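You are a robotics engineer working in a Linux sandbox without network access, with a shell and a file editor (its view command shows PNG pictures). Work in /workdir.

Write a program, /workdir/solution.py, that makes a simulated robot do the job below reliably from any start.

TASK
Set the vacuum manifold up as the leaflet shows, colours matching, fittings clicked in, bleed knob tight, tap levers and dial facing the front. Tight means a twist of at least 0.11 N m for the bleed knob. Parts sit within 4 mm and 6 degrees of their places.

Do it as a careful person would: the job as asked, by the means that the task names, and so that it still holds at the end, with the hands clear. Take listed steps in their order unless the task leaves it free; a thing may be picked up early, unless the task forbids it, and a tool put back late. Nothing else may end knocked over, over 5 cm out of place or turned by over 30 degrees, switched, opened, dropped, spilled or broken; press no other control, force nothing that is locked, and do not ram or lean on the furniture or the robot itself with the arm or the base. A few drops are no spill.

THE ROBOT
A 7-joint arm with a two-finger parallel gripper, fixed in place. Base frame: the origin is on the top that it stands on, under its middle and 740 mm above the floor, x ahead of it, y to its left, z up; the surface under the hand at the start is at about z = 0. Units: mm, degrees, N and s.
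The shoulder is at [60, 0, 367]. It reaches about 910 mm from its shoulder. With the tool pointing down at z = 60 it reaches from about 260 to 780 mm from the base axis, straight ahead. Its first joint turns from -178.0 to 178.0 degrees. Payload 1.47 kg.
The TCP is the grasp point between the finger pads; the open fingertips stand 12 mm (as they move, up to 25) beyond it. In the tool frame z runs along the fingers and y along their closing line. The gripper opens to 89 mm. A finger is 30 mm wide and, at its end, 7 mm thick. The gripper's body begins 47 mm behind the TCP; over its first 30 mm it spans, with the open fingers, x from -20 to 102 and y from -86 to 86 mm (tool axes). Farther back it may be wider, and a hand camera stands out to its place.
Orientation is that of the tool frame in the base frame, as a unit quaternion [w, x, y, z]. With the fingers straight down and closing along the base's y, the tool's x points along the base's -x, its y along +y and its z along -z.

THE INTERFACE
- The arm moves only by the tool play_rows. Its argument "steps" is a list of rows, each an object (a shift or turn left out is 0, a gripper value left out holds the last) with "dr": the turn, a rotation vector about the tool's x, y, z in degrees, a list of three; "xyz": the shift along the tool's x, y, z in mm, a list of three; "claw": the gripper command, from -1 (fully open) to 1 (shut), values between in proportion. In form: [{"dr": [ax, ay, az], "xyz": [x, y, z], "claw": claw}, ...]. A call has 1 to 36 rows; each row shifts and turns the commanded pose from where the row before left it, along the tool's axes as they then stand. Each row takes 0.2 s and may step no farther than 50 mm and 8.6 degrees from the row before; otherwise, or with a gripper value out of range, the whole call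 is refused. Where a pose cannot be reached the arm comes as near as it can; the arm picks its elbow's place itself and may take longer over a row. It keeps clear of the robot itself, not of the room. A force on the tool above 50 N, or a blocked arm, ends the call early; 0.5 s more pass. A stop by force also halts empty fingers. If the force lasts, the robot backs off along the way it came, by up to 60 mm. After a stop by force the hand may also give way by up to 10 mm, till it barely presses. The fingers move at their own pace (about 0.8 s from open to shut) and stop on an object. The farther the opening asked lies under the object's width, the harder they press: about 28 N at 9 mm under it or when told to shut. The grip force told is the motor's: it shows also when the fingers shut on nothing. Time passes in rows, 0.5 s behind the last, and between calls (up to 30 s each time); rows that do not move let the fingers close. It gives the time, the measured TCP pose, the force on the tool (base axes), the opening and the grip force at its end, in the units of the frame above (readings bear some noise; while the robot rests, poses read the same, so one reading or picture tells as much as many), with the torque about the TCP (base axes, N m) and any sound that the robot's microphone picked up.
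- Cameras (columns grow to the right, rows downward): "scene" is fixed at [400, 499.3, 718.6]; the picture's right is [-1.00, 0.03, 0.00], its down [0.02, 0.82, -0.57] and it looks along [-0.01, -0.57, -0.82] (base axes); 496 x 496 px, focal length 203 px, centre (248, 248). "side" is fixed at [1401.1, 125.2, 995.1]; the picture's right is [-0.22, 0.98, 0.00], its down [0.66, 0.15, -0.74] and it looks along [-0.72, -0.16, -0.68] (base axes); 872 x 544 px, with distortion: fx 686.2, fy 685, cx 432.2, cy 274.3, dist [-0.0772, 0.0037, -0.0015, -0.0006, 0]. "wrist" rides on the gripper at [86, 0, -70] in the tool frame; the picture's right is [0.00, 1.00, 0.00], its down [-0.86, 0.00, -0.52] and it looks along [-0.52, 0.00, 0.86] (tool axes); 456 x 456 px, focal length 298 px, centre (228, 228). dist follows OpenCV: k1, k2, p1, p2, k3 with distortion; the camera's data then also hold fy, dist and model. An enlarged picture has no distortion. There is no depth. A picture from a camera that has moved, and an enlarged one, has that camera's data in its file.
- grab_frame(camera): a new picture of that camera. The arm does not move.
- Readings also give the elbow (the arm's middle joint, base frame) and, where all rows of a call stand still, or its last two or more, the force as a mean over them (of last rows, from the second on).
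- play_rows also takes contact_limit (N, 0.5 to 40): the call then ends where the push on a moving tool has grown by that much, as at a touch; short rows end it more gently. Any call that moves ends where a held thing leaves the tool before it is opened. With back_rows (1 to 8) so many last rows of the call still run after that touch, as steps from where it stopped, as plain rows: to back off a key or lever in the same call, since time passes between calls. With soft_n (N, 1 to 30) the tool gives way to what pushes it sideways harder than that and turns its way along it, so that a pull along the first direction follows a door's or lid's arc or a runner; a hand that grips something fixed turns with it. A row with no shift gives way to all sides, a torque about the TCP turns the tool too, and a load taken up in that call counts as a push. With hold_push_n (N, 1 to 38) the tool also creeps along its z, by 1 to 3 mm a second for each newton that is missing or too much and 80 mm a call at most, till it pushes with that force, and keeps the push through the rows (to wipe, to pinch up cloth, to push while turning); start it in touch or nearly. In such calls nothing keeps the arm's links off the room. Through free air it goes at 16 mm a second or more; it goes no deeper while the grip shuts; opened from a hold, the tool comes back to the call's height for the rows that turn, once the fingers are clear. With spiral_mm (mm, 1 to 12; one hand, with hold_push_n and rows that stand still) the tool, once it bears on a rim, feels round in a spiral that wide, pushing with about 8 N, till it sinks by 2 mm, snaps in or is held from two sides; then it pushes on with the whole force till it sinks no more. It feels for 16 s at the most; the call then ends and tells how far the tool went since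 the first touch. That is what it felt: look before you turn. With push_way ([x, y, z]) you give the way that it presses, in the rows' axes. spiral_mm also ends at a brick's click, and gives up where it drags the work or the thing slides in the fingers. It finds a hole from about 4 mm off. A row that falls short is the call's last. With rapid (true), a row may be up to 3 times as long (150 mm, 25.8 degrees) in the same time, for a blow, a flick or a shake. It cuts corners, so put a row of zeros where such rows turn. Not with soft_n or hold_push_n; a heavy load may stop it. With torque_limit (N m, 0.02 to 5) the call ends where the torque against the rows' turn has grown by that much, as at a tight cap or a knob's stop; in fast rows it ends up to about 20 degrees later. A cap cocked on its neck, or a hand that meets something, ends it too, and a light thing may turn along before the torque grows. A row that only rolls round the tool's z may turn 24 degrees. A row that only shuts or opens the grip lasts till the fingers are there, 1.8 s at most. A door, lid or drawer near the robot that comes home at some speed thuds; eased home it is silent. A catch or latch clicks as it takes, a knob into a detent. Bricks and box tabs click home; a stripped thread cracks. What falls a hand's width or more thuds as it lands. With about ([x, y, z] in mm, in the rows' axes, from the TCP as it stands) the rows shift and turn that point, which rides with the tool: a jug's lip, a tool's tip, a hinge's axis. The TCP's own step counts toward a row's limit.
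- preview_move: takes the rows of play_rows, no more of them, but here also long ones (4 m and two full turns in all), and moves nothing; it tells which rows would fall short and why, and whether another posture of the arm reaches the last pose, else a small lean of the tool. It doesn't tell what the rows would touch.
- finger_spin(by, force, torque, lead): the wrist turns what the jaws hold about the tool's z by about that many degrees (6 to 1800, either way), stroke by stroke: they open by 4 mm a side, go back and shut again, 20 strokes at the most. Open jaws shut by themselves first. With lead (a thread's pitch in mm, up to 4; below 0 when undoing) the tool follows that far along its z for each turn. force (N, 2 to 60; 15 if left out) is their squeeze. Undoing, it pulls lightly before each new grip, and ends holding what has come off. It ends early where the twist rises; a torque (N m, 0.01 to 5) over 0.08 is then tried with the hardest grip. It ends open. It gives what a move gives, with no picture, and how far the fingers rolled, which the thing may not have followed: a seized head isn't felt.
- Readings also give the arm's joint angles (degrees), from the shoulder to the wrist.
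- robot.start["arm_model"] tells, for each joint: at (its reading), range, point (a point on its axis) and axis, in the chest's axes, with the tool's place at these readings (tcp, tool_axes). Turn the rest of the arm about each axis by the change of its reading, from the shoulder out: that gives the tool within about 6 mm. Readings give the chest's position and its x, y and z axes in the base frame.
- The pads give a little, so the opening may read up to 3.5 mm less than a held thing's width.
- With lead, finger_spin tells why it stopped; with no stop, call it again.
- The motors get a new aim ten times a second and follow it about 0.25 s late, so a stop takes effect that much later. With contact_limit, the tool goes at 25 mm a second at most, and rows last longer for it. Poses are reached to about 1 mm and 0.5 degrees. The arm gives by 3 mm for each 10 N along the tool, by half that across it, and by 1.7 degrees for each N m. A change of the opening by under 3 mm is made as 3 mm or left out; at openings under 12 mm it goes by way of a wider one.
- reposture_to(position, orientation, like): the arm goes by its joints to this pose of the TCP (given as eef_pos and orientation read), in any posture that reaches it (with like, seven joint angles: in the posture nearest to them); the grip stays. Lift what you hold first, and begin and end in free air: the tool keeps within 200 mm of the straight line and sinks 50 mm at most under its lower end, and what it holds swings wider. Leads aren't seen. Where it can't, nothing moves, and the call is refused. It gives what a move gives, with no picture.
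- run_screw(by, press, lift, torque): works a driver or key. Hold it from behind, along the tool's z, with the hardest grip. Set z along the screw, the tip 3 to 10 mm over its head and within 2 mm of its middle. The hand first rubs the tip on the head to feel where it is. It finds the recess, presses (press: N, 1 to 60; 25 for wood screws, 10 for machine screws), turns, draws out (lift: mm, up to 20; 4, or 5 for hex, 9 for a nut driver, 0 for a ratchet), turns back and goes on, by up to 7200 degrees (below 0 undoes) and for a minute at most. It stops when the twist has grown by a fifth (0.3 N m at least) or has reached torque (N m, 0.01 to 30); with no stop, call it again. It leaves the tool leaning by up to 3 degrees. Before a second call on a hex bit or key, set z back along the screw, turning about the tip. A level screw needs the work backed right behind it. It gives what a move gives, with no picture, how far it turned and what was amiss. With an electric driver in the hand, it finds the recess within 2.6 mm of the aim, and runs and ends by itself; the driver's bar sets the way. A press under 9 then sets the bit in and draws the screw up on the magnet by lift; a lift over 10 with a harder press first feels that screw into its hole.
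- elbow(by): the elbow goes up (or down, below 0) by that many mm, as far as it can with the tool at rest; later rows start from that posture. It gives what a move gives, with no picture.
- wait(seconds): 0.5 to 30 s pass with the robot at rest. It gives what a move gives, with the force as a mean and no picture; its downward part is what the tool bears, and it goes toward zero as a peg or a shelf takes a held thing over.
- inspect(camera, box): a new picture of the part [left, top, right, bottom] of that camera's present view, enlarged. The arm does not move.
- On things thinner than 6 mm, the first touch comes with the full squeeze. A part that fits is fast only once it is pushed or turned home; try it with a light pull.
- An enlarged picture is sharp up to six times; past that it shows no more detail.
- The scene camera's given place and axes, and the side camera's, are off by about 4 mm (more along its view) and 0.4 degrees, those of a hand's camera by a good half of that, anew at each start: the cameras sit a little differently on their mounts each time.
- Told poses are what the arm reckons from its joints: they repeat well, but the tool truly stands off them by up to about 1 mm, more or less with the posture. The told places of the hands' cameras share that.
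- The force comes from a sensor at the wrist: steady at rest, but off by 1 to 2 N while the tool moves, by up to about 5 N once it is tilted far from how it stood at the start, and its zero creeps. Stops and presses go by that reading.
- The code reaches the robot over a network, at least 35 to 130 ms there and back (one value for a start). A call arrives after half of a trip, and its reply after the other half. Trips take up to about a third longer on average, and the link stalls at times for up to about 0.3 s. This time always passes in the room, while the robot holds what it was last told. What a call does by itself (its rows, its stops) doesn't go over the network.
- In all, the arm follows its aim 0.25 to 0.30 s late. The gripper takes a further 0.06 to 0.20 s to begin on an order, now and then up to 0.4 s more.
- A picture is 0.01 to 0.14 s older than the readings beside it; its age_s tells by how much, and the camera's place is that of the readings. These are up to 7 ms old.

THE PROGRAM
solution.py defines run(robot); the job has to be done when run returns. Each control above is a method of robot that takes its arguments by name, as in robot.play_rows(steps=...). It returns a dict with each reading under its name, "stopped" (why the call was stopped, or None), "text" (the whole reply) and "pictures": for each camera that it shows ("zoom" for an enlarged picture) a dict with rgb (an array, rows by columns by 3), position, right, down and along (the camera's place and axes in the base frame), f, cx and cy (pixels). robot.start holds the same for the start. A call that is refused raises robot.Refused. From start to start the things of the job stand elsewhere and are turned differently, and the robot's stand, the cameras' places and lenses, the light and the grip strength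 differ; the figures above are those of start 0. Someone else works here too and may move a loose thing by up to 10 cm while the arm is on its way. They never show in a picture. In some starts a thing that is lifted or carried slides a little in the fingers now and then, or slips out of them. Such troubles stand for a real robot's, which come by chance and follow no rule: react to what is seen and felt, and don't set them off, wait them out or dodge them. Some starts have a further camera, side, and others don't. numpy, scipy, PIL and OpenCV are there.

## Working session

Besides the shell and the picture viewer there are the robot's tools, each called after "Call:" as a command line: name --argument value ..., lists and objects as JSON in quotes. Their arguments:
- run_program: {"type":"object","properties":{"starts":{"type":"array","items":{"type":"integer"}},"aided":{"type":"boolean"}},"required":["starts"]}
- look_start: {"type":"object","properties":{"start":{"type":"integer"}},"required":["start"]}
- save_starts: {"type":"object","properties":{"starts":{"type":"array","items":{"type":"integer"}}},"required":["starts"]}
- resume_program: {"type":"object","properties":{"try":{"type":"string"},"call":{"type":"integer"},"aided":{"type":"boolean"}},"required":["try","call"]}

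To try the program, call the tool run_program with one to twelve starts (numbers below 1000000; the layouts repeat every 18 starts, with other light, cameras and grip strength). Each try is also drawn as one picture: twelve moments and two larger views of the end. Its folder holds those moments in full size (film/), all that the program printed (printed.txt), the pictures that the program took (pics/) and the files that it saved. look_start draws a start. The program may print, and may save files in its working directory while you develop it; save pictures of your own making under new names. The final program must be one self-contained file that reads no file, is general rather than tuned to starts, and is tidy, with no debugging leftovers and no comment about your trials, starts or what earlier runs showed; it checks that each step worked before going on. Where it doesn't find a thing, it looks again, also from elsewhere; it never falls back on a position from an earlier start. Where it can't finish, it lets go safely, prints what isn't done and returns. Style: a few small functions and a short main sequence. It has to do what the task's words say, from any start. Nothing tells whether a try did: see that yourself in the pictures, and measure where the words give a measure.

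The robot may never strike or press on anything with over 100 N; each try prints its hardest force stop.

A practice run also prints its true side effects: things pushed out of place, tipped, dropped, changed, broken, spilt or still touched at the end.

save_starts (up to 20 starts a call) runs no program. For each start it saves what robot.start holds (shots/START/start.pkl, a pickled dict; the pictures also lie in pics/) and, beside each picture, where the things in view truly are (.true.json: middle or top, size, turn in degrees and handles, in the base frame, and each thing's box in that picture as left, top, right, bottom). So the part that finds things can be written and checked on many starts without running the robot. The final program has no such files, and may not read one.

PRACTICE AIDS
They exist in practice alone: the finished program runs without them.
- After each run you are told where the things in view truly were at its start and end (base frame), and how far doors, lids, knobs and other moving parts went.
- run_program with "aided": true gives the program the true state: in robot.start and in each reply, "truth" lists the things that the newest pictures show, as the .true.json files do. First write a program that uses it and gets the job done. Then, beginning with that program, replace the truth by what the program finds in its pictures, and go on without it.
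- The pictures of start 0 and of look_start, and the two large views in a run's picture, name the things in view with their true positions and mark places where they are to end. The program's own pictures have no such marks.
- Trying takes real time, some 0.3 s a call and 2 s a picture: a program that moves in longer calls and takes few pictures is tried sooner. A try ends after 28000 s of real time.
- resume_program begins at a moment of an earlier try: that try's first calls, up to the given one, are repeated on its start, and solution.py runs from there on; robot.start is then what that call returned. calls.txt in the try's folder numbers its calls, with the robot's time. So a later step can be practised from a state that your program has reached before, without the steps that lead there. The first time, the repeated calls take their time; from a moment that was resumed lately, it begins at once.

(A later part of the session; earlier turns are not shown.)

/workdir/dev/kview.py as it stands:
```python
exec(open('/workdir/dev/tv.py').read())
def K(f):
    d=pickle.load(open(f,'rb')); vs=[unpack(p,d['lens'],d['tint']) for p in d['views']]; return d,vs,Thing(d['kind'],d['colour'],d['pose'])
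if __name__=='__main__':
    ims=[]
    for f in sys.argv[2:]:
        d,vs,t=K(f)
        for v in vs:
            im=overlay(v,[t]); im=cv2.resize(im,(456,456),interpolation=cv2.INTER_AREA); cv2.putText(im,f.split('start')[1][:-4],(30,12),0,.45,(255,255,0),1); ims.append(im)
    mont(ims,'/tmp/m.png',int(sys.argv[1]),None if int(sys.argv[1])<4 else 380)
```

Call:
run_program --starts '[0,3,4,6,7,12,16,17]'

```text
start 0: the program ran to its end; ended at 2399 s after 1510 calls; force stops 0; side effects: none; picture: runs/038_start0/film.png
truly, at the start (base frame, mm): vial carrier middle [770.0, -81.0, 38.0], turned -94.0 degrees; manifold lid middle [678.0, -222.0, 22.0], turned -88.0 degrees; red vial middle [441.0, -41.0, 30.0], turned -175.0 degrees; yellow vial middle [477.0, 23.0, 30.0], turned -148.0 degrees; green vial middle [98.0, -160.0, 30.0], turned 165.0 degrees; blue vial middle [317.0, -25.0, 30.0], turned -172.0 degrees; red tap middle [263.0, -267.0, 28.0], turned 180.0 degrees; red cartridge middle [378.0, -349.0, 9.0], turned 39.0 degrees; yellow tap middle [263.0, -215.0, 28.0], turned 180.0 degrees; yellow cartridge middle [191.0, -353.0, 9.0], turned 19.0 degrees; green tap middle [263.0, -163.0, 28.0], turned 180.0 degrees; green cartridge middle [134.0, -255.0, 9.0], turned -128.0 degrees; blue tap middle [264.0, -111.0, 28.0], turned 180.0 degrees; blue cartridge middle [197.0, -53.0, 9.0], turned 124.0 degrees; brass hose nipple middle [481.0, -308.0, 8.0], turned 115.0 degrees; small dial gauge middle [347.0, 54.0, 11.0], turned 104.0 degrees
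truly, at the end (base frame, mm): vial carrier middle [499.0, -233.0, 55.0], turned -180.0 degrees; manifold lid middle [499.0, -233.0, 99.0], turned -180.0 degrees; red vial middle [580.0, -233.0, 51.0], turned 96.0 degrees; yellow vial middle [535.0, -233.0, 51.0], turned 132.0 degrees; green vial middle [464.0, -232.0, 51.0], turned 163.0 degrees; blue vial middle [419.0, -232.0, 51.0], turned 113.0 degrees; red tap middle [579.0, -228.0, 130.0], turned 180.0 degrees; red cartridge middle [579.0, -233.0, 175.0], turned -111.0 degrees; yellow tap middle [535.0, -228.0, 130.0], turned -180.0 degrees; yellow cartridge middle [535.0, -233.0, 175.0], turned -106.0 degrees; green tap middle [463.0, -228.0, 130.0], turned -180.0 degrees; green cartridge middle [463.0, -233.0, 175.0], turned -67.0 degrees; blue tap middle [419.0, -228.0, 130.0], turned -180.0 degrees; blue cartridge middle [418.0, -235.0, 175.0], turned -96.0 degrees; brass hose nipple middle [566.0, -167.0, 45.0], turned 16.0 degrees; small dial gauge middle [500.0, -167.0, 53.0], turned -180.0 degrees




































































































































































































































































































































































































































































































































































































































































































































































































































































































































































































































































































































































































































































































































































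













































































































































































































































































































































































































































































































































































































































































































































































































































































































































































































































































































































































calls 1510 real 2880 cpu 184 setbacks 2 failed []

start 3: the program ran to its end; ended at 2251 s after 1380 calls; force stops 0; side effects: none; picture: runs/038_start3/film.png
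truly, at the start (base frame, mm): vial carrier middle [102.0, 284.0, 38.0], turned 85.0 degrees; manifold lid middle [192.0, 279.0, 22.0], turned 91.0 degrees; red vial middle [533.0, 62.0, 30.0], turned -31.0 degrees; yellow vial middle [762.0, 377.0, 30.0], turned -135.0 degrees; green vial middle [569.0, 366.0, 30.0], turned -69.0 degrees; blue vial middle [337.0, 79.0, 30.0], turned -8.0 degrees; red tap middle [644.0, 306.0, 28.0], turned 3.0 degrees; red cartridge middle [756.0, 27.0, 9.0], turned -19.0 degrees; yellow tap middle [647.0, 255.0, 28.0], turned 3.0 degrees; yellow cartridge middle [791.0, 125.0, 14.0], turned -10.0 degrees; green tap middle [649.0, 203.0, 28.0], turned 3.0 degrees; green cartridge middle [798.0, 77.0, 14.0], turned -93.0 degrees; blue tap middle [652.0, 151.0, 28.0], turned 3.0 degrees; blue cartridge middle [430.0, 398.0, 9.0], turned 135.0 degrees; brass hose nipple middle [612.0, 40.0, 8.0], turned -4.0 degrees; small dial gauge middle [404.0, 71.0, 11.0], turned 124.0 degrees
truly, at the end (base frame, mm): vial carrier middle [104.0, 290.0, 38.0], turned 85.0 degrees; manifold lid middle [399.0, 282.0, 99.0], turned 0.0 degrees; red vial middle [533.0, 62.0, 30.0], turned -31.0 degrees; yellow vial middle [762.0, 377.0, 30.0], turned -135.0 degrees; green vial middle [569.0, 366.0, 30.0], turned -69.0 degrees; blue vial middle [337.0, 79.0, 30.0], turned -8.0 degrees; red tap middle [319.0, 277.0, 130.0], turned 0.0 degrees; red cartridge middle [358.0, 352.0, 8.0], turned -89.0 degrees; yellow tap middle [363.0, 277.0, 130.0], turned 0.0 degrees; yellow cartridge middle [791.0, 125.0, 14.0], turned -10.0 degrees; green tap middle [435.0, 277.0, 130.0], turned 0.0 degrees; green cartridge middle [798.0, 77.0, 14.0], turned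 -93.0 degrees; blue tap middle [479.0, 277.0, 130.0], turned 1.0 degrees; blue cartridge middle [701.0, 3.0, 8.0], turned -90.0 degrees; brass hose nipple middle [334.0, 217.0, 45.0], turned -96.0 degrees; small dial gauge middle [400.0, 217.0, 53.0], turned 0.0 degrees
















































































































































































































































































































































































































































































































































































































































































































































































































































































































































































































































































































































































































































































































































































































































































































































































































































































































































































































































































































































































































































































































































































































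






































































































































































































































































































calls 1380 real 2604 cpu 315 setbacks 16 failed ['carrier', 'red cartridge']

start 4: the program ran to its end; ended at 2570 s after 1587 calls; force stops 0; side effects: none; picture: runs/038_start4/film.png
truly, at the start (base frame, mm): vial carrier middle [89.0, 281.0, 38.0], turned 90.0 degrees; manifold lid middle [201.0, 329.0, 22.0], turned 81.0 degrees; red vial middle [513.0, 77.0, 30.0], turned 41.0 degrees; yellow vial middle [600.0, 71.0, 30.0], turned -61.0 degrees; green vial middle [399.0, 411.0, 30.0], turned 57.0 degrees; blue vial middle [750.0, 126.0, 30.0], turned 27.0 degrees; red tap middle [638.0, 364.0, 28.0], turned 3.0 degrees; red cartridge middle [540.0, 186.0, 15.0], turned -178.0 degrees; yellow tap middle [641.0, 312.0, 28.0], turned 3.0 degrees; yellow cartridge middle [808.0, 307.0, 9.0], turned -34.0 degrees; green tap middle [644.0, 260.0, 28.0], turned 3.0 degrees; green cartridge middle [642.0, 159.0, 9.0], turned 49.0 degrees; blue tap middle [647.0, 208.0, 28.0], turned 3.0 degrees; blue cartridge middle [516.0, 142.0, 9.0], turned 21.0 degrees; brass hose nipple middle [410.0, 107.0, 8.0], turned -83.0 degrees; small dial gauge middle [493.0, 428.0, 11.0], turned -22.0 degrees
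truly, at the end (base frame, mm): vial carrier middle [91.0, 283.0, 38.0], turned 90.0 degrees; manifold lid middle [400.0, 332.0, 99.0], turned 0.0 degrees; red vial middle [513.0, 77.0, 30.0], turned 41.0 degrees; yellow vial middle [600.0, 71.0, 30.0], turned -61.0 degrees; green vial middle [399.0, 411.0, 30.0], turned 57.0 degrees; blue vial middle [750.0, 126.0, 30.0], turned 27.0 degrees; red tap middle [320.0, 327.0, 130.0], turned -1.0 degrees; red cartridge middle [320.0, 332.0, 175.0], turned 96.0 degrees; yellow tap middle [364.0, 327.0, 130.0], turned 0.0 degrees; yellow cartridge middle [364.0, 332.0, 175.0], turned 114.0 degrees; green tap middle [436.0, 327.0, 130.0], turned 0.0 degrees; green cartridge middle [436.0, 331.0, 175.0], turned 89.0 degrees; blue tap middle [480.0, 327.0, 130.0], turned 0.0 degrees; blue cartridge middle [480.0, 331.0, 175.0], turned 109.0 degrees; brass hose nipple middle [334.0, 267.0, 45.0], turned -96.0 degrees; small dial gauge middle [400.0, 267.0, 53.0], turned 0.0 degrees














































































































































































































































































































































































































































































































































































































































































































































































































































































































































































































































































































































































































































































































































































































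


























































































































































































































































































































































































































































































































































































































































































































































































































































































































































































































































































































calls 1587 real 2992 cpu 258 setbacks 9 failed ['carrier']

start 6: the program ran to its end; ended at 2451 s after 1546 calls; force stops 1, the hardest at 50 N; side effects: none; picture: runs/038_start6/film.png
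truly, at the start (base frame, mm): vial carrier middle [306.0, 151.0, 38.0], turned 34.0 degrees; manifold lid middle [387.0, 99.0, 22.0], turned 42.0 degrees; red vial middle [737.0, -130.0, 30.0], turned -111.0 degrees; yellow vial middle [781.0, -419.0, 30.0], turned -43.0 degrees; green vial middle [687.0, -91.0, 30.0], turned -169.0 degrees; blue vial middle [509.0, -264.0, 30.0], turned -34.0 degrees; red tap middle [707.0, -191.0, 28.0], turned -44.0 degrees; red cartridge middle [806.0, -306.0, 9.0], turned 132.0 degrees; yellow tap middle [671.0, -229.0, 28.0], turned -44.0 degrees; yellow cartridge middle [617.0, -52.0, 9.0], turned -55.0 degrees; green tap middle [635.0, -266.0, 28.0], turned -44.0 degrees; green cartridge middle [628.0, -390.0, 9.0], turned 127.0 degrees; blue tap middle [598.0, -303.0, 28.0], turned -44.0 degrees; blue cartridge middle [515.0, -342.0, 9.0], turned 16.0 degrees; brass hose nipple middle [389.0, -310.0, 8.0], turned -145.0 degrees; small dial gauge middle [368.0, -209.0, 11.0], turned 65.0 degrees
truly, at the end (base frame, mm): vial carrier middle [515.0, -49.0, 55.0], turned 135.0 degrees; manifold lid middle [517.0, -47.0, 99.0], turned -45.0 degrees; red vial middle [458.0, 7.0, 51.0], turned -57.0 degrees; yellow vial middle [490.0, -24.0, 51.0], turned 23.0 degrees; green vial middle [541.0, -75.0, 51.0], turned -111.0 degrees; blue vial middle [572.0, -106.0, 51.0], turned 20.0 degrees; red tap middle [457.0, 6.0, 130.0], turned -45.0 degrees; red cartridge middle [460.0, 10.0, 175.0], turned 68.0 degrees; yellow tap middle [488.0, -25.0, 130.0], turned -45.0 degrees; yellow cartridge middle [491.0, -21.0, 175.0], turned 67.0 degrees; green tap middle [539.0, -76.0, 130.0], turned -46.0 degrees; green cartridge middle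 [542.0, -73.0, 175.0], turned 66.0 degrees; blue tap middle [570.0, -107.0, 130.0], turned -45.0 degrees; blue cartridge middle [573.0, -104.0, 175.0], turned 44.0 degrees; brass hose nipple middle [425.0, -47.0, 45.0], turned -106.0 degrees; small dial gauge middle [471.0, -94.0, 53.0], turned -45.0 degrees









































































































































































































































































































































































































































































































































































































































































































































































































































































































































































































































































































































































































































































































































































































































































































































































































































































































































































































































































































































































































































































































































































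








































































































































































































































































































































































calls 1546 real 3078 cpu 227 setbacks 0 failed []

start 7: the program ran to its end; ended at 2508 s after 1494 calls; force stops 2, the hardest at 50 N; side effects: none; picture: runs/038_start7/film.png
truly, at the start (base frame, mm): vial carrier middle [410.0, 185.0, 38.0], turned 38.0 degrees; manifold lid middle [370.0, 21.0, 22.0], turned 45.0 degrees; red vial middle [696.0, -157.0, 30.0], turned 171.0 degrees; yellow vial middle [817.0, -368.0, 30.0], turned 98.0 degrees; green vial middle [380.0, -326.0, 30.0], turned 15.0 degrees; blue vial middle [583.0, -273.0, 30.0], turned -60.0 degrees; red tap middle [701.0, -276.0, 28.0], turned -46.0 degrees; red cartridge middle [558.0, -470.0, 9.0], turned -168.0 degrees; yellow tap middle [663.0, -312.0, 28.0], turned -46.0 degrees; yellow cartridge middle [772.0, -218.0, 9.0], turned -132.0 degrees; green tap middle [626.0, -349.0, 28.0], turned -46.0 degrees; green cartridge middle [784.0, -398.0, 9.0], turned -73.0 degrees; blue tap middle [588.0, -385.0, 28.0], turned -46.0 degrees; blue cartridge middle [503.0, -387.0, 9.0], turned -107.0 degrees; brass hose nipple middle [355.0, -276.0, 8.0], turned 56.0 degrees; small dial gauge middle [279.0, -168.0, 11.0], turned 36.0 degrees
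truly, at the end (base frame, mm): vial carrier middle [516.0, -117.0, 55.0], turned 135.0 degrees; manifold lid middle [516.0, -117.0, 99.0], turned -45.0 degrees; red vial middle [459.0, -60.0, 51.0], turned -124.0 degrees; yellow vial middle [491.0, -91.0, 51.0], turned -105.0 degrees; green vial middle [542.0, -143.0, 51.0], turned 108.0 degrees; blue vial middle [573.0, -173.0, 51.0], turned 15.0 degrees; red tap middle [456.0, -63.0, 130.0], turned -45.0 degrees; red cartridge middle [459.0, -59.0, 175.0], turned -6.0 degrees; yellow tap middle [487.0, -94.0, 130.0], turned -45.0 degrees; yellow cartridge middle [490.0, -91.0, 175.0], turned 8.0 degrees; green tap middle [537.0, -146.0, 130.0], turned -45.0 degrees; green cartridge middle [784.0, -398.0, 9.0], turned -73.0 degrees; blue tap middle [568.0, -177.0, 130.0], turned -45.0 degrees; blue cartridge middle [572.0, -174.0, 175.0], turned 45.0 degrees; brass hose nipple middle [424.0, -116.0, 45.0], turned -97.0 degrees; small dial gauge middle [470.0, -163.0, 53.0], turned -45.0 degrees





















































































































































































































































































































































































































































































































































































































































































































































































































































































































































































































































































































































































































































































































































































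











































































































































































































































































































































































































































































































































































































































































































































































































































































































































































































































































































































calls 1494 real 3143 cpu 312 setbacks 9 failed ['green cartridge']

start 12: the program ran to its end; ended at 2486 s after 1579 calls; force stops 0; side effects: none; picture: runs/038_start12/film.png
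truly, at the start (base frame, mm): vial carrier middle [241.0, 88.0, 38.0], turned 41.0 degrees; manifold lid middle [307.0, 21.0, 22.0], turned 48.0 degrees; red vial middle [677.0, -449.0, 30.0], turned -154.0 degrees; yellow vial middle [601.0, -375.0, 30.0], turned -20.0 degrees; green vial middle [750.0, -350.0, 30.0], turned -150.0 degrees; blue vial middle [360.0, -251.0, 30.0], turned 70.0 degrees; red tap middle [710.0, -197.0, 28.0], turned -43.0 degrees; red cartridge middle [825.0, -218.0, 9.0], turned 69.0 degrees; yellow tap middle [674.0, -235.0, 28.0], turned -43.0 degrees; yellow cartridge middle [505.0, -446.0, 9.0], turned -137.0 degrees; green tap middle [638.0, -273.0, 28.0], turned -43.0 degrees; green cartridge middle [832.0, -173.0, 9.0], turned 14.0 degrees; blue tap middle [602.0, -311.0, 28.0], turned -43.0 degrees; blue cartridge middle [566.0, 13.0, 9.0], turned -134.0 degrees; brass hose nipple middle [291.0, -194.0, 8.0], turned 159.0 degrees; small dial gauge middle [481.0, -410.0, 11.0], turned -168.0 degrees
truly, at the end (base frame, mm): vial carrier middle [515.0, -49.0, 55.0], turned 135.0 degrees; manifold lid middle [517.0, -50.0, 99.0], turned -45.0 degrees; red vial middle [457.0, 8.0, 51.0], turned 123.0 degrees; yellow vial middle [488.0, -23.0, 51.0], turned 67.0 degrees; green vial middle [540.0, -75.0, 51.0], turned 94.0 degrees; blue vial middle [571.0, -105.0, 51.0], turned 171.0 degrees; red tap middle [457.0, 3.0, 130.0], turned -44.0 degrees; red cartridge middle [825.0, -218.0, 9.0], turned 69.0 degrees; yellow tap middle [488.0, -28.0, 130.0], turned -45.0 degrees; yellow cartridge middle [492.0, -24.0, 175.0], turned 30.0 degrees; green tap middle [540.0, -79.0, 130.0], turned -44.0 degrees; green cartridge middle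 [832.0, -173.0, 9.0], turned 14.0 degrees; blue tap middle [571.0, -109.0, 130.0], turned -44.0 degrees; blue cartridge middle [566.0, 13.0, 9.0], turned -134.0 degrees; brass hose nipple middle [425.0, -47.0, 45.0], turned -134.0 degrees; small dial gauge middle [471.0, -94.0, 53.0], turned -45.0 degrees












































































































































































































































































































































































































































































































































































































































































































































































































































































































































































































































































































































































































































































































































































































































































































































































































































































































































































































































































































































































































































































































































































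


































































































































































































































































































































calls 1579 real 3048 cpu 362 setbacks 15 failed ['red cartridge', 'green cartridge']

start 16: the program ran to its end; ended at 2401 s after 1533 calls; force stops 0; side effects: none; picture: runs/038_start16/film.png
truly, at the start (base frame, mm): vial carrier middle [131.0, 331.0, 38.0], turned 87.0 degrees; manifold lid middle [213.0, 242.0, 22.0], turned 96.0 degrees; red vial middle [583.0, 435.0, 30.0], turned -21.0 degrees; yellow vial middle [426.0, 57.0, 30.0], turned -92.0 degrees; green vial middle [488.0, 80.0, 30.0], turned -146.0 degrees; blue vial middle [787.0, 398.0, 30.0], turned 110.0 degrees; red tap middle [661.0, 255.0, 28.0], turned -3.0 degrees; red cartridge middle [796.0, 338.0, 9.0], turned -37.0 degrees; yellow tap middle [659.0, 203.0, 28.0], turned -3.0 degrees; yellow cartridge middle [654.0, 318.0, 8.0], turned 42.0 degrees; green tap middle [656.0, 151.0, 28.0], turned -3.0 degrees; green cartridge middle [542.0, 426.0, 9.0], turned -2.0 degrees; blue tap middle [653.0, 99.0, 28.0], turned -3.0 degrees; blue cartridge middle [798.0, 239.0, 9.0], turned 2.0 degrees; brass hose nipple middle [430.0, 423.0, 8.0], turned -168.0 degrees; small dial gauge middle [387.0, 126.0, 11.0], turned -63.0 degrees
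truly, at the end (base frame, mm): vial carrier middle [399.0, 332.0, 55.0], turned 0.0 degrees; manifold lid middle [399.0, 332.0, 99.0], turned 0.0 degrees; red vial middle [318.0, 333.0, 51.0], turned 31.0 degrees; yellow vial middle [362.0, 332.0, 51.0], turned -17.0 degrees; green vial middle [435.0, 332.0, 51.0], turned -67.0 degrees; blue vial middle [479.0, 331.0, 51.0], turned -85.0 degrees; red tap middle [319.0, 327.0, 130.0], turned 0.0 degrees; red cartridge middle [319.0, 332.0, 175.0], turned 54.0 degrees; yellow tap middle [363.0, 327.0, 130.0], turned 1.0 degrees; yellow cartridge middle [363.0, 332.0, 175.0], turned 67.0 degrees; green tap middle [435.0, 327.0, 130.0], turned 1.0 degrees; green cartridge middle [435.0, 332.0, 175.0], turned 104.0 degrees; blue tap middle [479.0, 327.0, 130.0], turned 0.0 degrees; blue cartridge middle [479.0, 331.0, 175.0], turned 90.0 degrees; brass hose nipple middle [334.0, 267.0, 45.0], turned -158.0 degrees; small dial gauge middle [400.0, 267.0, 53.0], turned 0.0 degrees











































































































































































































































































































































































































































































































































































































































































































































































































































































































































































































































































































































































































































































































































































































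






































































































































































































































































































































































































































































































































































































































































































































































































































































































































































































































































































































calls 1533 real 2957 cpu 227 setbacks 1 failed []

start 17: the program ran to its end; ended at 1647 s after 1006 calls; force stops 0; side effects: none; picture: runs/038_start17/film.png
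truly, at the start (base frame, mm): vial carrier middle [-8.0, 308.0, 38.0], turned 93.0 degrees; manifold lid middle [116.0, 297.0, 22.0], turned 90.0 degrees; red vial middle [571.0, 132.0, 30.0], turned 34.0 degrees; yellow vial middle [581.0, 485.0, 30.0], turned 129.0 degrees; green vial middle [399.0, 194.0, 30.0], turned 20.0 degrees; blue vial middle [498.0, 66.0, 30.0], turned 17.0 degrees; red tap middle [536.0, 356.0, 28.0], turned 1.0 degrees; red cartridge middle [652.0, 231.0, 9.0], turned -93.0 degrees; yellow tap middle [537.0, 304.0, 28.0], turned 1.0 degrees; yellow cartridge middle [658.0, 432.0, 9.0], turned 0.0 degrees; green tap middle [538.0, 252.0, 28.0], turned 1.0 degrees; green cartridge middle [697.0, 275.0, 9.0], turned -178.0 degrees; blue tap middle [539.0, 200.0, 28.0], turned 1.0 degrees; blue cartridge middle [438.0, 103.0, 9.0], turned 87.0 degrees; brass hose nipple middle [262.0, 422.0, 8.0], turned -77.0 degrees; small dial gauge middle [326.0, 146.0, 11.0], turned 57.0 degrees
truly, at the end (base frame, mm): vial carrier middle [300.0, 331.0, 55.0], turned 179.0 degrees; manifold lid middle [120.0, 301.0, 22.0], turned 90.0 degrees; red vial middle [220.0, 331.0, 51.0], turned 111.0 degrees; yellow vial middle [265.0, 331.0, 51.0], turned 166.0 degrees; green vial middle [337.0, 330.0, 51.0], turned 70.0 degrees; blue vial middle [380.0, 329.0, 51.0], turned 88.0 degrees; red tap middle [536.0, 356.0, 28.0], turned 1.0 degrees; red cartridge middle [652.0, 231.0, 9.0], turned -93.0 degrees; yellow tap middle [537.0, 304.0, 28.0], turned 1.0 degrees; yellow cartridge middle [658.0, 432.0, 9.0], turned 0.0 degrees; green tap middle [538.0, 252.0, 28.0], turned 1.0 degrees; green cartridge middle [697.0, 275.0, 9.0], turned -178.0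 degrees; blue tap middle [539.0, 200.0, 28.0], turned 1.0 degrees; blue cartridge middle [438.0, 103.0, 9.0], turned 87.0 degrees; brass hose nipple middle [234.0, 267.0, 45.0], turned -60.0 degrees; small dial gauge middle [300.0, 267.0, 53.0], turned 0.0 degrees






















































































































































































































































































































































































































































































































































































































































































































































































































































































































































































































































































































































































































































































































































































































































































































































































































































































































































































































































































































































































































































































































































































































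






















































































































































































































































































































calls 1006 real 1884 cpu 152 setbacks 9 failed ['lid']
```

```bash
cd /workdir; pkill -f "free -m"; sort -n /tmp/mem.log | tail -1; cat /tmp/planall.log; cat > dev/log.sh <<'P'
#!/bin/bash
# log.sh run from to
grep -v '^ *\. \|^$\|setback at' /workdir/runs/$1/printed.txt | sed 's/(stopped in row \([0-9]*\): the force on the tool changed.*/(touch in row \1)/; s/stops so far: [0-9]*, the hardest at//' | cut -c1-140 | sed -n "/$2/,/$3/p" | head -${4:-60}
P
chmod +x dev/log.sh; dev/log.sh 038_start3 stock ^lid 22; echo; dev/log.sh 038_start4 stock ^lid 22; echo;  dev/log.sh 038_start17 ^lid ^knob 30
```

```text
2630
== 1 31s nipp:  5.9 w9 sl 53/38 1s; gaug: DETOUR(direct inf) 8.1 w40 sl 0/0 7s; btap: DETOUR(direct 11.3) 12.1 w13 sl 0/0 5s
== 2 51s rvial: DETOUR(direct 7.6) 1.3 w19 sl 30/30 20s; gaug: DETOUR(direct inf) 10.8 w40 sl 8/8 8s; btap:  4.5 w22 sl 60/30 1s; rcart:  4.5 w17 sl 45/45 1s; gcart:  4.7 w17 sl 46/45 1s; bcart:  4.6 w17 sl 53/48 1s
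== 11 63s lid: DETOUR(direct 9.1) 9.1 w14 sl 30/30 2s; nipp: DETOUR(direct inf) 4.4 w16 sl 0/0 7s; gaug:  9.1 w40 sl 38/52 1s; ytap: DETOUR(direct inf) 8.1 w36 sl 0/0 5s; rcart: DETOUR(direct inf) 6.4 w17 sl 31/31 7s; ycart: DETOUR(direct inf) 4.7 w17 sl 15/15 7s; gcart: DETOUR(direct inf) 3.8 w17 sl 0/0 7s; bcart: DETOUR(direct inf) 4.2 w17 sl 8/8 8s
== 13 36s nipp:  5.2 w9 sl 46/45 1s; gaug: DETOUR(direct inf) 9.7 w40 sl 0/0 6s; btap: DETOUR(direct inf) 8.2 w36 sl 5/0 4s; bcart: DETOUR(direct inf) 5.0 w17 sl 10/10 6s
== 8 40s nipp: DETOUR(direct inf) 8.3 w47 sl 30/30 9s; gtap: DETOUR(direct inf) 9.6 w15 sl 8/8 5s; ycart: DETOUR(direct inf) 3.9 w17 sl 0/0 9s; bcart:  4.2 w17 sl 30/60 1s
== 9 41s lid: DETOUR(direct 6.9) 6.9 w14 sl 0/0 3s; nipp: DETOUR(direct inf) 4.8 w9 sl 0/0 7s; gaug:  9.3 w40 sl 38/52 1s; rcart:  4.5 w17 sl 38/52 1s; ycart: DETOUR(direct inf) 6.0 w74 sl 0/0 8s; gcart:  5.1 w17 sl 38/53 2s; bcart:  4.4 w17 sl 39/51 1s
== 10 50s nipp: DETOUR(direct inf) 5.7 w16 sl 8/8 6s; gaug: DETOUR(direct inf) 8.7 w40 sl 0/0 7s; ycart: DETOUR(direct inf) 4.2 w17 sl 8/8 7s; gcart:  4.8 w17 sl 46/45 0s; bcart: DETOUR(direct inf) 5.0 w17 sl 8/8 9s
== 15 47s nipp: DETOUR(direct inf) 4.9 w9 sl 0/0 5s; ycart: DETOUR(direct inf) 7.5 w74 sl 0/0 7s; gcart: DETOUR(direct 8.4) 6.5 w17 sl 13/13 8s; bcart: DETOUR(direct inf) 5.1 w17 sl 8/8 8s
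== 5 73s rvial: DETOUR(direct 7.6) 1.2 w19 sl 30/30 18s; nipp NONE 7s; ycart: DETOUR(direct inf) 4.8 w17 sl 0/0 11s; bcart: DETOUR(direct inf) 4.5 w17 sl 8/8 15s
== 14 50s rvial NONE 4s; yvial:  1.6 w19 sl 0/0 8s; gvial:  1.6 w19 sl 0/0 8s; nipp:  4.9 w9 sl 38/52 2s; ycart: DETOUR(direct 9.0) 6.3 w74 sl 3/0 8s; gcart:  4.8 w17 sl 31/58 1s; bcart:  4.7 w17 sl 38/52 1s
stock missing [] lens [ 0.16  0.24 -2.19 -0.09 -0.17  0.02]
  host manifold [ 0.1 -0.   0. ] lik 0.89 2
carrier #85 direct slants 0 0 w 16 30 lik 0.72 at [-298.    3.   38.]
    hover lik 0.67 shown 0.96
Trying again: there is no way out from under the robot's plate.
  host manifold [-0.2  0.1 -0. ] lik 0.85 2
carrier #123 direct slants 0 0 w 16 30 lik 0.70 at [-298.    3.   38.]
    hover lik 0.71 shown 0.92
Trying again: there is no way out from under the robot's plate.
  host manifold [-0.2  0.   0.1] lik 0.84 2
carrier #161 direct slants 0 0 w 16 30 lik 0.70 at [-297.    4.   38.]
    hover lik 0.70 shown 0.98
Trying again: there is no way out from under the robot's plate.
  host manifold [ 0.2 -0.1 -0.1] lik 0.84 2
carrier #192 direct slants 0 0 w 16 30 lik 0.73 at [-297.    4.   38.]
    hover lik 0.72 shown 0.93
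Trying again: there is no way out from under the robot's plate.
  host manifold [-0.  -0.1 -0.1] lik 0.85 2
carrier #222 direct slants 30 30 w 16 30 lik 0.73 at [-297.    4.   38.]
    hover lik 0.56 shown 1.00
Trying again: there is no way out from under the robot's plate.
  host manifold [0.1 0.2 0.1] lik 0.85 2

stock missing [] lens [-0.42  0.84  0.61  0.19 -0.09 -0.03]
  host manifold [ 0.  -0.2 -0. ] lik 0.89 2
carrier #85 direct slants 0 0 w 16 30 lik 0.71 at [-311.  -51.   38.]
    hover lik 0.72 shown 0.95
Trying again: there is no way out from under the robot's plate.
  host manifold [-0.3  0.   0. ] lik 0.87 2
carrier #117 direct slants 0 0 w 16 30 lik 0.74 at [-310.  -51.   38.]
    hover lik 0.70 shown 0.95
Trying again: there is no way out from under the robot's plate.
  host manifold [ 0.4  0.1 -0. ] lik 0.85 2
carrier #153 direct slants 0 0 w 16 30 lik 0.71 at [-310.  -51.   38.]
    hover lik 0.73 shown 0.90
Trying again: there is no way out from under the robot's plate.
  host manifold [-0.2 -0.2  0. ] lik 0.86 2
carrier #185 direct slants 0 0 w 16 30 lik 0.73 at [-310.  -50.   38.]
    hover lik 0.74 shown 0.91
Trying again: there is no way out from under the robot's plate.
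  host manifold [0.  0.3 0. ] lik 0.86 2
carrier #222 direct slants 0 0 w 16 30 lik 0.71 at [-310.  -50.   38.]
    hover lik 0.71 shown 0.92
Trying again: there is no way out from under the robot's plate.
  host manifold [-0.1 -0.  -0. ] lik 0.86 2

lid #290 direct slants 0 0 w 58 72 lik 0.92 at [-183.  -34.   32.]
    hover lik 0.94 shown 0.86
Trying again: there is no way out from under the robot's plate.
  host manifold [ 0.1  0.  -0. ] lik 0.75 2
lid #327 direct slants 30 30 w 58 72 lik 0.93 at [-183.  -35.   32.]
    hover lik 0.72 shown 0.56
Trying again: there is no way out from under the robot's plate.
  host manifold [ 0.  -0.1  0. ] lik 0.80 2
lid #363 direct slants 0 0 w 13.5 27.5 lik 0.92 at [-182.  -34.   32.]
    hover lik 0.93 shown 0.95
Trying again: there is no way out from under the robot's plate.
  host manifold [ 0.1  0.  -0. ] lik 0.79 2
lid #395 direct slants 0 0 w 13.5 27.5 lik 0.92 at [-182.  -35.   32.]
    hover lik 0.89 shown 0.94
Trying again: there is no way out from under the robot's plate.
  host manifold [ 0.1  0.  -0. ] lik 0.73 2
lid #430 direct slants 30 30 w 13.5 27.5 lik 0.91 at [-182.  -34.   32.]
    hover lik 0.94 shown 0.78
Trying again: there is no way out from under the robot's plate.
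  host manifold [-0. -0.  0.] lik 0.78 2
lid #458 direct slants 0 0 w 58 72 lik 0.93 at [-182.  -32.   32.]
    hover lik 0.95 shown 0.86
Trying again: there is no way out from under the robot's plate.
  host manifold [-0.1  0.2 -0. ] lik 0.79 2
lid #489 direct slants 38 38 w 13.5 27.5 lik 0.91 at [-182.  -32.   32.]
    hover lik 0.94 shown 0.82
Trying again: there is no way out from under the robot's plate.
  host manifold [-0.2 -0.1  0. ] lik 0.80 2
lid #525 direct slants 30 30 w 58 72 lik 0.92 at [-181.  -31.   32.]
    hover lik 0.91 shown 0.98
```

```bash
cd /workdir; dev/log.sh 038_start3 '^blue tap' ^calls | tail -n +8; echo; dev/log.sh 038_start7 '^yellow cart' '^blue cart'; echo;  dev/log.sh 038_start12 '^blue tap' ^calls 90 | tail -n +8
```

```text
  host lid [-0.7 -0.1  0.1] lik 0.88 2
red cartridge #1130 direct slants 38 52 w 17.4 31.4 lik 0.90 at [ 356. -255.    9.]
    hover lik 0.93 shown 1.00
    held 0.50 SLID [ 3.4 -5.1 10. ] 0.76
    held 0.70 
    down [-0.9  0.2  7.4] F [ 0.  -0.4  0. ] w 16.8 row 4: touch
    seen [ 0.7  0.   4.7  0.1 -1.6  0. ] lik 0.23 2
Trying again: the red cartridge is not seen in its hole.
  host lid [-1.2  0.7 -0.2] lik 0.88 2
    seen [ 1.8 -0.1  4.5 -0.4 -2.5  0. ] lik 0.23 2
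blue cartridge #1231 DETOUR slants 0 0 w 17.4 31.4 lik 0.90 at [ 30. 116.   9.]
    hover lik 0.91 shown 1.00
    held 0.77 
  host lid [ 0.  0. -0.] lik 0.89 2
Trying again: the fingers cannot get at the red cartridge.
  host lid [ 0.2 -0.3 -0. ] lik 0.88 2
red cartridge #1290 DETOUR slants 30 30 w 74 88 lik 0.90 at [-46.  71.   9.]
    hover lik 0.92 shown 1.00
Trying again: the fingers did not shut on the red cartridge as they should.
  host lid [-0.1  0.3 -0. ] lik 0.89 2
Trying again: the fingers cannot get at the red cartridge.
  host lid [ 0.2 -0.2 -0. ] lik 0.88 2
Trying again: the fingers cannot get at the red cartridge.
  host lid [-0.1 -0.1  0. ] lik 0.88 2
Trying again: the fingers cannot get at the red cartridge.
  host lid [0.1 0.1 0.1] lik 0.88 2
Trying again: the fingers cannot get at the red cartridge.
FAILED red cartridge
calls 1380 real 2604 cpu 315 setbacks 16 failed ['carrier', 'red cartridge']

yellow cartridge #1160 DETOUR slants 10 10 w 17.4 31.4 lik 0.94 at [251. 112.   9.]
    hover lik 0.95 shown 1.00
    held 0.74 
  host lid [ 0.4  0.2 -0. ] lik 0.73 2
yellow cartridge #1202 direct slants 60 30 w 17.4 31.4 lik 0.90 at [  62. -277.    9.]
    hover lik 0.93 shown 1.00
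    held 0.64 SLID [-1.8  1.1 -1.5] 0.77
    held 0.75 
    down [-0.4  0.3  7.8] F [-0.8 -0.1  0.3] w 16.4  50 N | row 4: touch
    down [-0.6  0.   8. ] F [-0.9 -0.2  0.3] w 16.4  50 N | row 4: touch
    seen [-0.5  0.6  4.4  0.9 -1.7  0. ] lik 0.93 2
    pushed to 3.3 lean [-2.3  0.7  0. ] SNAP
    seen [-0.8  0.5 -0.1  0.6 -0.7  0. ] lik 0.92 2
  host lid [-0.4 -0.2  0. ] lik 0.75 2
Trying again: the fingers cannot get at the green cartridge.
  host lid [ 0.2 -0.1 -0.1] lik 0.75 2
Trying again: the fingers cannot get at the green cartridge.
  host lid [ 0.3 -0.1  0. ] lik 0.75 2
Trying again: the fingers cannot get at the green cartridge.
  host lid [-0.3  0.1  0. ] lik 0.75 2
Trying again: the fingers cannot get at the green cartridge.
  host lid [ 0.2  0.1 -0.1] lik 0.74 2
Trying again: the fingers cannot get at the green cartridge.
  host lid [-0.2 -0.  -0. ] lik 0.73 2
Trying again: the fingers cannot get at the green cartridge.
  host lid [ 0.4 -0.1  0.1] lik 0.75 2
Trying again: the fingers cannot get at the green cartridge.
  host lid [-0.2  0.3 -0.1] lik 0.74 2
Trying again: the fingers cannot get at the green cartridge.
  host lid [-0.  -0.1  0.1] lik 0.75 2
Trying again: the fingers cannot get at the green cartridge.
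FAILED green cartridge
  host lid [ 0. -0. -0.] lik 0.90 2
blue cartridge #1449 direct slants 38 52 w 17.4 31.4 lik 0.93 at [ 182. -198.    9.]

  host lid [ 1.5  0.2 -0. ] lik 0.89 2
  host lid [-0.2 -0.1  0. ] lik 0.89 2
  host lid [-0.1  0.   0. ] lik 0.89 2
  host lid [ 0.2 -0.  -0. ] lik 0.89 2
Trying again: the fingers cannot get at the red cartridge.
  host lid [-0.2  0.  -0.1] lik 0.89 2
Trying again: the fingers cannot get at the red cartridge.
  host lid [0.2 0.  0. ] lik 0.89 2
Trying again: the fingers cannot get at the red cartridge.
  host lid [-0.1 -0.2  0. ] lik 0.89 2
Trying again: the fingers cannot get at the red cartridge.
  host lid [-0.2  0.4  0.1] lik 0.89 2
Trying again: the fingers cannot get at the red cartridge.
  host lid [ 0.1 -0.2  0.1] lik 0.88 2
Trying again: the fingers cannot get at the red cartridge.
FAILED red cartridge
  host lid [ 0.1 -0.2 -0.2] lik 0.87 2
yellow cartridge #1333 direct slants 60 30 w 17.4 31.4 lik 0.94 at [ 272. -292.    9.]
    hover lik 0.96 shown 1.00
    held 0.74 
    down [0.1 0.3 7.4] F [-0.2 -1.3  0.9] w 18.0 row 5: touch
    seen [-1.   0.2  3.8 -0.6  1.3 -0. ] lik 0.86 2
    pushed to 0.2 lean [ 1.7 -0.7  0. ] SNAP
    seen [-0.6  0.9 -0.7  0.1  0.1  0. ] lik 0.88 2
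  host lid [0.5 0.2 0. ] lik 0.75 2
  host lid [-0.2  0.   0. ] lik 0.74 2
  host lid [-0.1  0.1 -0. ] lik 0.75 2
  host lid [ 0.  -0.   0.2] lik 0.73 2
Trying again: the fingers cannot get at the green cartridge.
  host lid [-0.4 -0.5 -0.1] lik 0.77 2
Trying again: the fingers cannot get at the green cartridge.
  host lid [ 0.1 -0.1  0. ] lik 0.76 2
Trying again: the fingers cannot get at the green cartridge.
  host lid [0.1 0.  0. ] lik 0.76 2
Trying again: the fingers cannot get at the green cartridge.
  host lid [-0.1  0.3 -0. ] lik 0.77 2
Trying again: the fingers cannot get at the green cartridge.
  host lid [ 0.  -0.1  0. ] lik 0.76 2
Trying again: the fingers cannot get at the green cartridge.
FAILED green cartridge
calls 1579 real 3048 cpu 362 setbacks 15 failed ['red cartridge', 'green cartridge']
```

```bash
cd /workdir; sed -n '/^red cartridge #1130/,/seen/p' runs/038_start3/printed.txt | cut -c1-130; for s in 0 16; do sed -n '/^red cartridge/,/^calls/p' runs/038_start$s/printed.txt | grep -v '^$' | cut -c1-110 | head -52; done; rm -f /tmp/m.png; python3 dev/kview.py 3 runs/038_start3/k11[3-9]*{hover,held,seen}_red_cart*
```

```text
red cartridge #1130 direct slants 38 52 w 17.4 31.4 lik 0.90 at [ 356. -255.    9.]
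    hover lik 0.93 shown 1.00
    held 0.50 SLID [ 3.4 -5.1 10. ] 0.76
    held 0.70 
    down [-0.9  0.2  7.4] F [ 0.  -0.4  0. ] w 16.8 row 4: touch
      . [1.4 1.1 3.7] [ 0.2  0.  -0.5] [-0.7 -0.8 -2.2]  
      . [2.8 2.  1.8] [ 0.5 -0.5 -3.5] [-0.9 -1.  -4.4]  
      . [ 0.7  0.5 -0.1] [ 0.8 -0.3 -3.9] eased  
    seen [ 0.7  0.   4.7  0.1 -1.6  0. ] lik 0.23 2
red cartridge #1073 direct slants 31 60 w 17.4 31.4 lik 0.91 at [122. 116.   9.]
    hover lik 0.93 shown 0.99
    held 0.55 SLID [-0.6  0.9  0.7] 0.81
    down [-0.2 -0.3  8.2] F [1.1 0.9 0.2] w 17.6 row 4: touch
      . [ 1.6 -0.3  2.5] [-0.6  0.  -0.4] [-1.   0.5 -2.2]  
      . [-0.5  0.5  5.5] [-0.1  0.2 -0.9] [-0.4  0.8 -4.4]  
      . [ 1.5 -0.5  7.4] [-0.5  0.9 -1.8] [-1.6  1.4 -6.6]  
      . [-0.4  0.8 10.6] [ 0.   0.5 -2.1] [-1.2  0.7 -8.8]  
      . [ 1.6 -0.3 12.3] [-0.4  0.5 -2.6] [ -2.4   1.1 -11. ]  
      . [ 0.  -0.4 14.6] [-0.1  0.  -4.3] [ -2.    1.  -13.2]  
      . [0.1 1.1 1.6] [ 0.3  0.1 -4.1] eased  
    seen [ 0.5 -0.   5.  -3.5 -0.7 -0. ] lik 0.89 2
      . [-0.3  0.3  2.8] [-2.1  2.7 -0.2] [-2.   2.5 -2.2]  
      . [-0.1  0.2  5.3] [-1.4  4.5 -0.4] [-2.   4.8 -4.4]  
      . [-0.1  0.4  7.7] [-1.4  5.1 -0.5] [-2.6  5.3 -6.6]  
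      . [-0.5  0.4 10.4] [-1.2  4.9 -0.5] [-3.2  5.3 -8.8]  
      . [-0.5  0.3 12.8] [-1.9  5.  -0.6] [ -4.3   5.5 -11. ]  
      . [-0.7  0.6 15.2] [-1.7  5.2 -1. ] [ -4.7   5.5 -13.2]  
      . [-0.8  0.9 17.9] [-1.8  5.  -1.4] [ -5.4   5.5 -15.4]  
      . [-1.1  1.2 20.3] [-1.8  4.5 -1.8] [ -6.    5.9 -17.6]  
      . [ 0.2  0.9 18.2] [-2.3  5.3 -5.4] [ -6.8   7.  -19.8] SNAP 
      . [0.1 0.1 0.1] [-3.3  5.7 -4.9] eased SNAP 
    pushed to 0.6 lean [ 1.  -4.4  0. ] SNAP
    seen [ 0.4  0.   0.1  0.6  0.9 -0. ] lik 0.89 2
  host lid [ 0.1  0.1 -0. ] lik 0.71 2
yellow cartridge #1165 direct slants 60 30 w 17.4 31.4 lik 0.91 at [310. 120.   9.]
    hover lik 0.91 shown 1.00
    held 0.67 
    down [-0.4  0.1  6.5] F [0.6 0.7 1.4] w 18.0 row 5: touch
      . [ 1.3 -0.2  1.8] [-0.7  0.1 -0.5] [-1.   0.5 -2.2]  
      . [ 0.5 -0.4  4.7] [-0.7  0.3 -0.9] [-0.5  0.8 -4.4]  
      . [-1.9  1.3  9.3] [-0.1  0.  -1.4] [-0.4  0.8 -6.6]  
      . [ 1.5 -0.2  9.1] [-0.5  0.8 -2.6] [-2.4  2.1 -8.8]  
      . [-0.4  0.6 11.9] [-0.5  0.5 -3.4] [ -2.    1.7 -11. ]  
      . [2.  0.1 0.8] [-0.7  0.7 -3.3] eased  
    seen [ 0.4  0.1  4.7 -0.3  1.8 -0. ] lik 0.90 2
      . [-0.3  0.2  2.4] [ 0.7  1.  -0.1] [ 1.   0.8 -2.2]  
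      . [-0.3  0.3  4.9] [2.7 0.3 0.2] [ 1.4  0.7 -4.4]  
      . [-0.3  0.6  9.4] [ 1.6  0.9 -0.1] [-0.3  1.4 -6.6]  
      . [-0.3  0.5 11.2] [ 1.7  1.  -0.5] [-0.8  1.6 -8.8]  
      . [-0.3  1.1 13.1] [ 1.4  1.1 -1.1] [ -1.4   1.7 -11. ]  
      . [ 0.5  0.8 10.5] [ 0.8  1.4 -5. ] [ -1.8   2.  -13.2] SNAP 
      . [0.4 0.3 0.2] [ 0.9  1.6 -4.8] eased SNAP 
    pushed to 0.4 lean [-2.2 -0.3  0. ] SNAP
    seen [ 0.7 -0.2 -0.1  0.2  0.2  0. ] lik 0.89 2
  host lid [ 0.5 -0.1 -0. ] lik 0.74 2
green cartridge #1245 direct slants 30 60 w 17.4 31.4 lik 0.90 at [366.  22.   9.]
    hover lik 0.81 shown 1.00
Trying again: there is no clear way to go.
  (setback at #1256)
  host lid [-0.4 -0.   0. ] lik 0.75 2
green cartridge #1283 DETOUR slants 0 0 w 17.4 31.4 lik 0.89 at [363.  25.   8.]
red cartridge #1180 DETOUR slants 30 30 w 74 88 lik 0.92 at [396.   6.   9.]
    hover lik 0.94 shown 1.00
    held 0.71 SLID [-1.5  1.5 -5.2] 0.91
  host lid [-0. -0. -0.] lik 0.89 2
red cartridge #1217 direct slants 52 38 w 17.4 31.4 lik 0.90 at [ 120. -237.    8.]
    hover lik 0.95 shown 1.00
    held 0.72 
    down [ 0.3 -0.1  7.3] F [-0.9  0.6  0.2] w 16.7 row 4: touch
      . [0.1 0.1 3. ] [-0.2 -0.2 -0.5] [-0.7 -0.9 -2.2]  
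      . [-1.3 -0.4  5.9] [-0.5 -0.6 -1.5] [-1.1 -1.5 -4.4]  
      . [-0.9 -1.9  8.7] [-1.1 -1.  -2.8] [-2.  -2.  -6.6]  
      . [-1.6 -0.2 11.1] [-0.8 -1.  -3.6] [-2.1 -3.  -8.8]  
      . [-0.8 -1.1  0.9] [-0.5 -0.5 -3.4] eased  
    seen [ 0.9  0.4  4.3 -1.1 -0.2  0. ] lik 0.91 2
      . [-0.3 -0.2  2.2] [-0.2 -2.1  0.1] [-0.5 -2.1 -2.2]  
      . [-0.5  0.1  5.7] [-0.2 -1.3  0.2] [-0.9 -2.3 -4.4]  
      . [-0.5 -0.3  8.5] [-0.5 -1.7  0.1] [-1.5 -3.  -6.6]  
      . [-0.9 -0.4 11.6] [-0.3 -1.5 -0.9] [-1.8 -3.7 -8.8]  
      . [0.2 0.2 8.7] [-1.4 -3.3 -4.9] [ -2.5  -4.5 -11. ] SNAP 
      . [-0.3  0.3  0.4] [-1.6 -3.8 -4.3] eased SNAP 
    pushed to 0.1 lean [-0.2  1.3  0. ] SNAP
    seen [ 0.9  0.3 -0.2  1.5 -1.4  0. ] lik 0.91 2
  host lid [ 0.1  0.4 -0.2] lik 0.73 2
yellow cartridge #1303 direct slants 30 60 w 17.4 31.4 lik 0.91 at [254. -13.   9.]
    hover lik 0.78 shown 1.00
    held 0.85 
    down [0.3 0.2 6.5] F [-0.3  0.1  0.8] w 16.5 row 5: touch
      . [0.6 1.1 2.9] [-0.3 -0.1 -0.5] [-0.7 -0.8 -2.2]  
      . [0.  0.7 6.9] [-0.3 -0.1 -0.9] [-0.8 -0.9 -4.4]  
      . [1.9 0.7 8.3] [-0.4 -0.3 -2.6] [-1.2 -1.2 -6.6]  
      . [-0.6  0.7 11.9] [-0.1 -0.3 -3.2] [-0.4 -1.3 -8.8]  
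      . [2.3 1.3 7. ] [-0.4 -0.6 -6.9] [ -1.3  -1.5 -11. ] SNAP 
      . [ 1.4  0.9 -0.8] [-0.8 -0.7 -6.9] eased SNAP 
    seen [-1.1  0.8 -0.5  1.2  0.4  0. ] lik 0.81 2
  host lid [-0.7  0.1  0. ] lik 0.74 2
green cartridge #1372 direct slants 31 60 w 17.4 31.4 lik 0.91 at [142.  94.   9.]
    hover lik 0.79 shown 1.00
    held 0.71 
    down [0.4 0.2 7.3] F [-0.6  1.5  1.3] w 17.6 row 5: touch
      . [0.4 0.6 2.6] [-0.6 -0.5 -0.7] [-0.8 -0.8 -2.2]  
      . [-0.2  0.1  5.4] [-0.6 -0.5 -1.3] [-0.7 -0.7 -4.4]  
      . [-1.1 -0.2  8.4] [-0.5 -0.4 -1.6] [-1.  -0.9 -6.6]  
      . [ 0.  -0.2 11.7] [-0.8 -0.3 -1.8] [-2.  -1.4 -8.8]  
      . [-1.5 -0.4 14.1] [-1.  -0.4 -3.5] [ -2.  -2. -11.]  
      . [0.9 0.7 0.9] [-0.8 -0.8 -3.2] eased  
    seen [-0.  -0.2  4.5  0.6 -1.7  0. ] lik 0.91 2
      . [0.3 0.  2.2] [ 1.3 -0.4 -0.1] [ 1.2  0.1 -2.2]  
      . [-0.5 -0.5  5.5] [ 2.3  1.2 -0.1] [ 1.4  0.6 -4.4]  
      . [-0.2 -0.1 10.2] [ 1.7  0.9 -0.4] [ 0.2 -0.9 -6.6]  
      . [-0.6 -0.5 12.8] [ 1.9  0.4 -0.4] [-0.3 -1.7 -8.8]  
      . [-0.6 -0.2 15.1] [ 1.4 -0.2 -0.6] [ -1.2  -2.4 -11. ]  
      . [-0.9  0.1 17.6] [ 1.6  0.8 -0.9] [ -1.6  -2.2 -13.2]  
```

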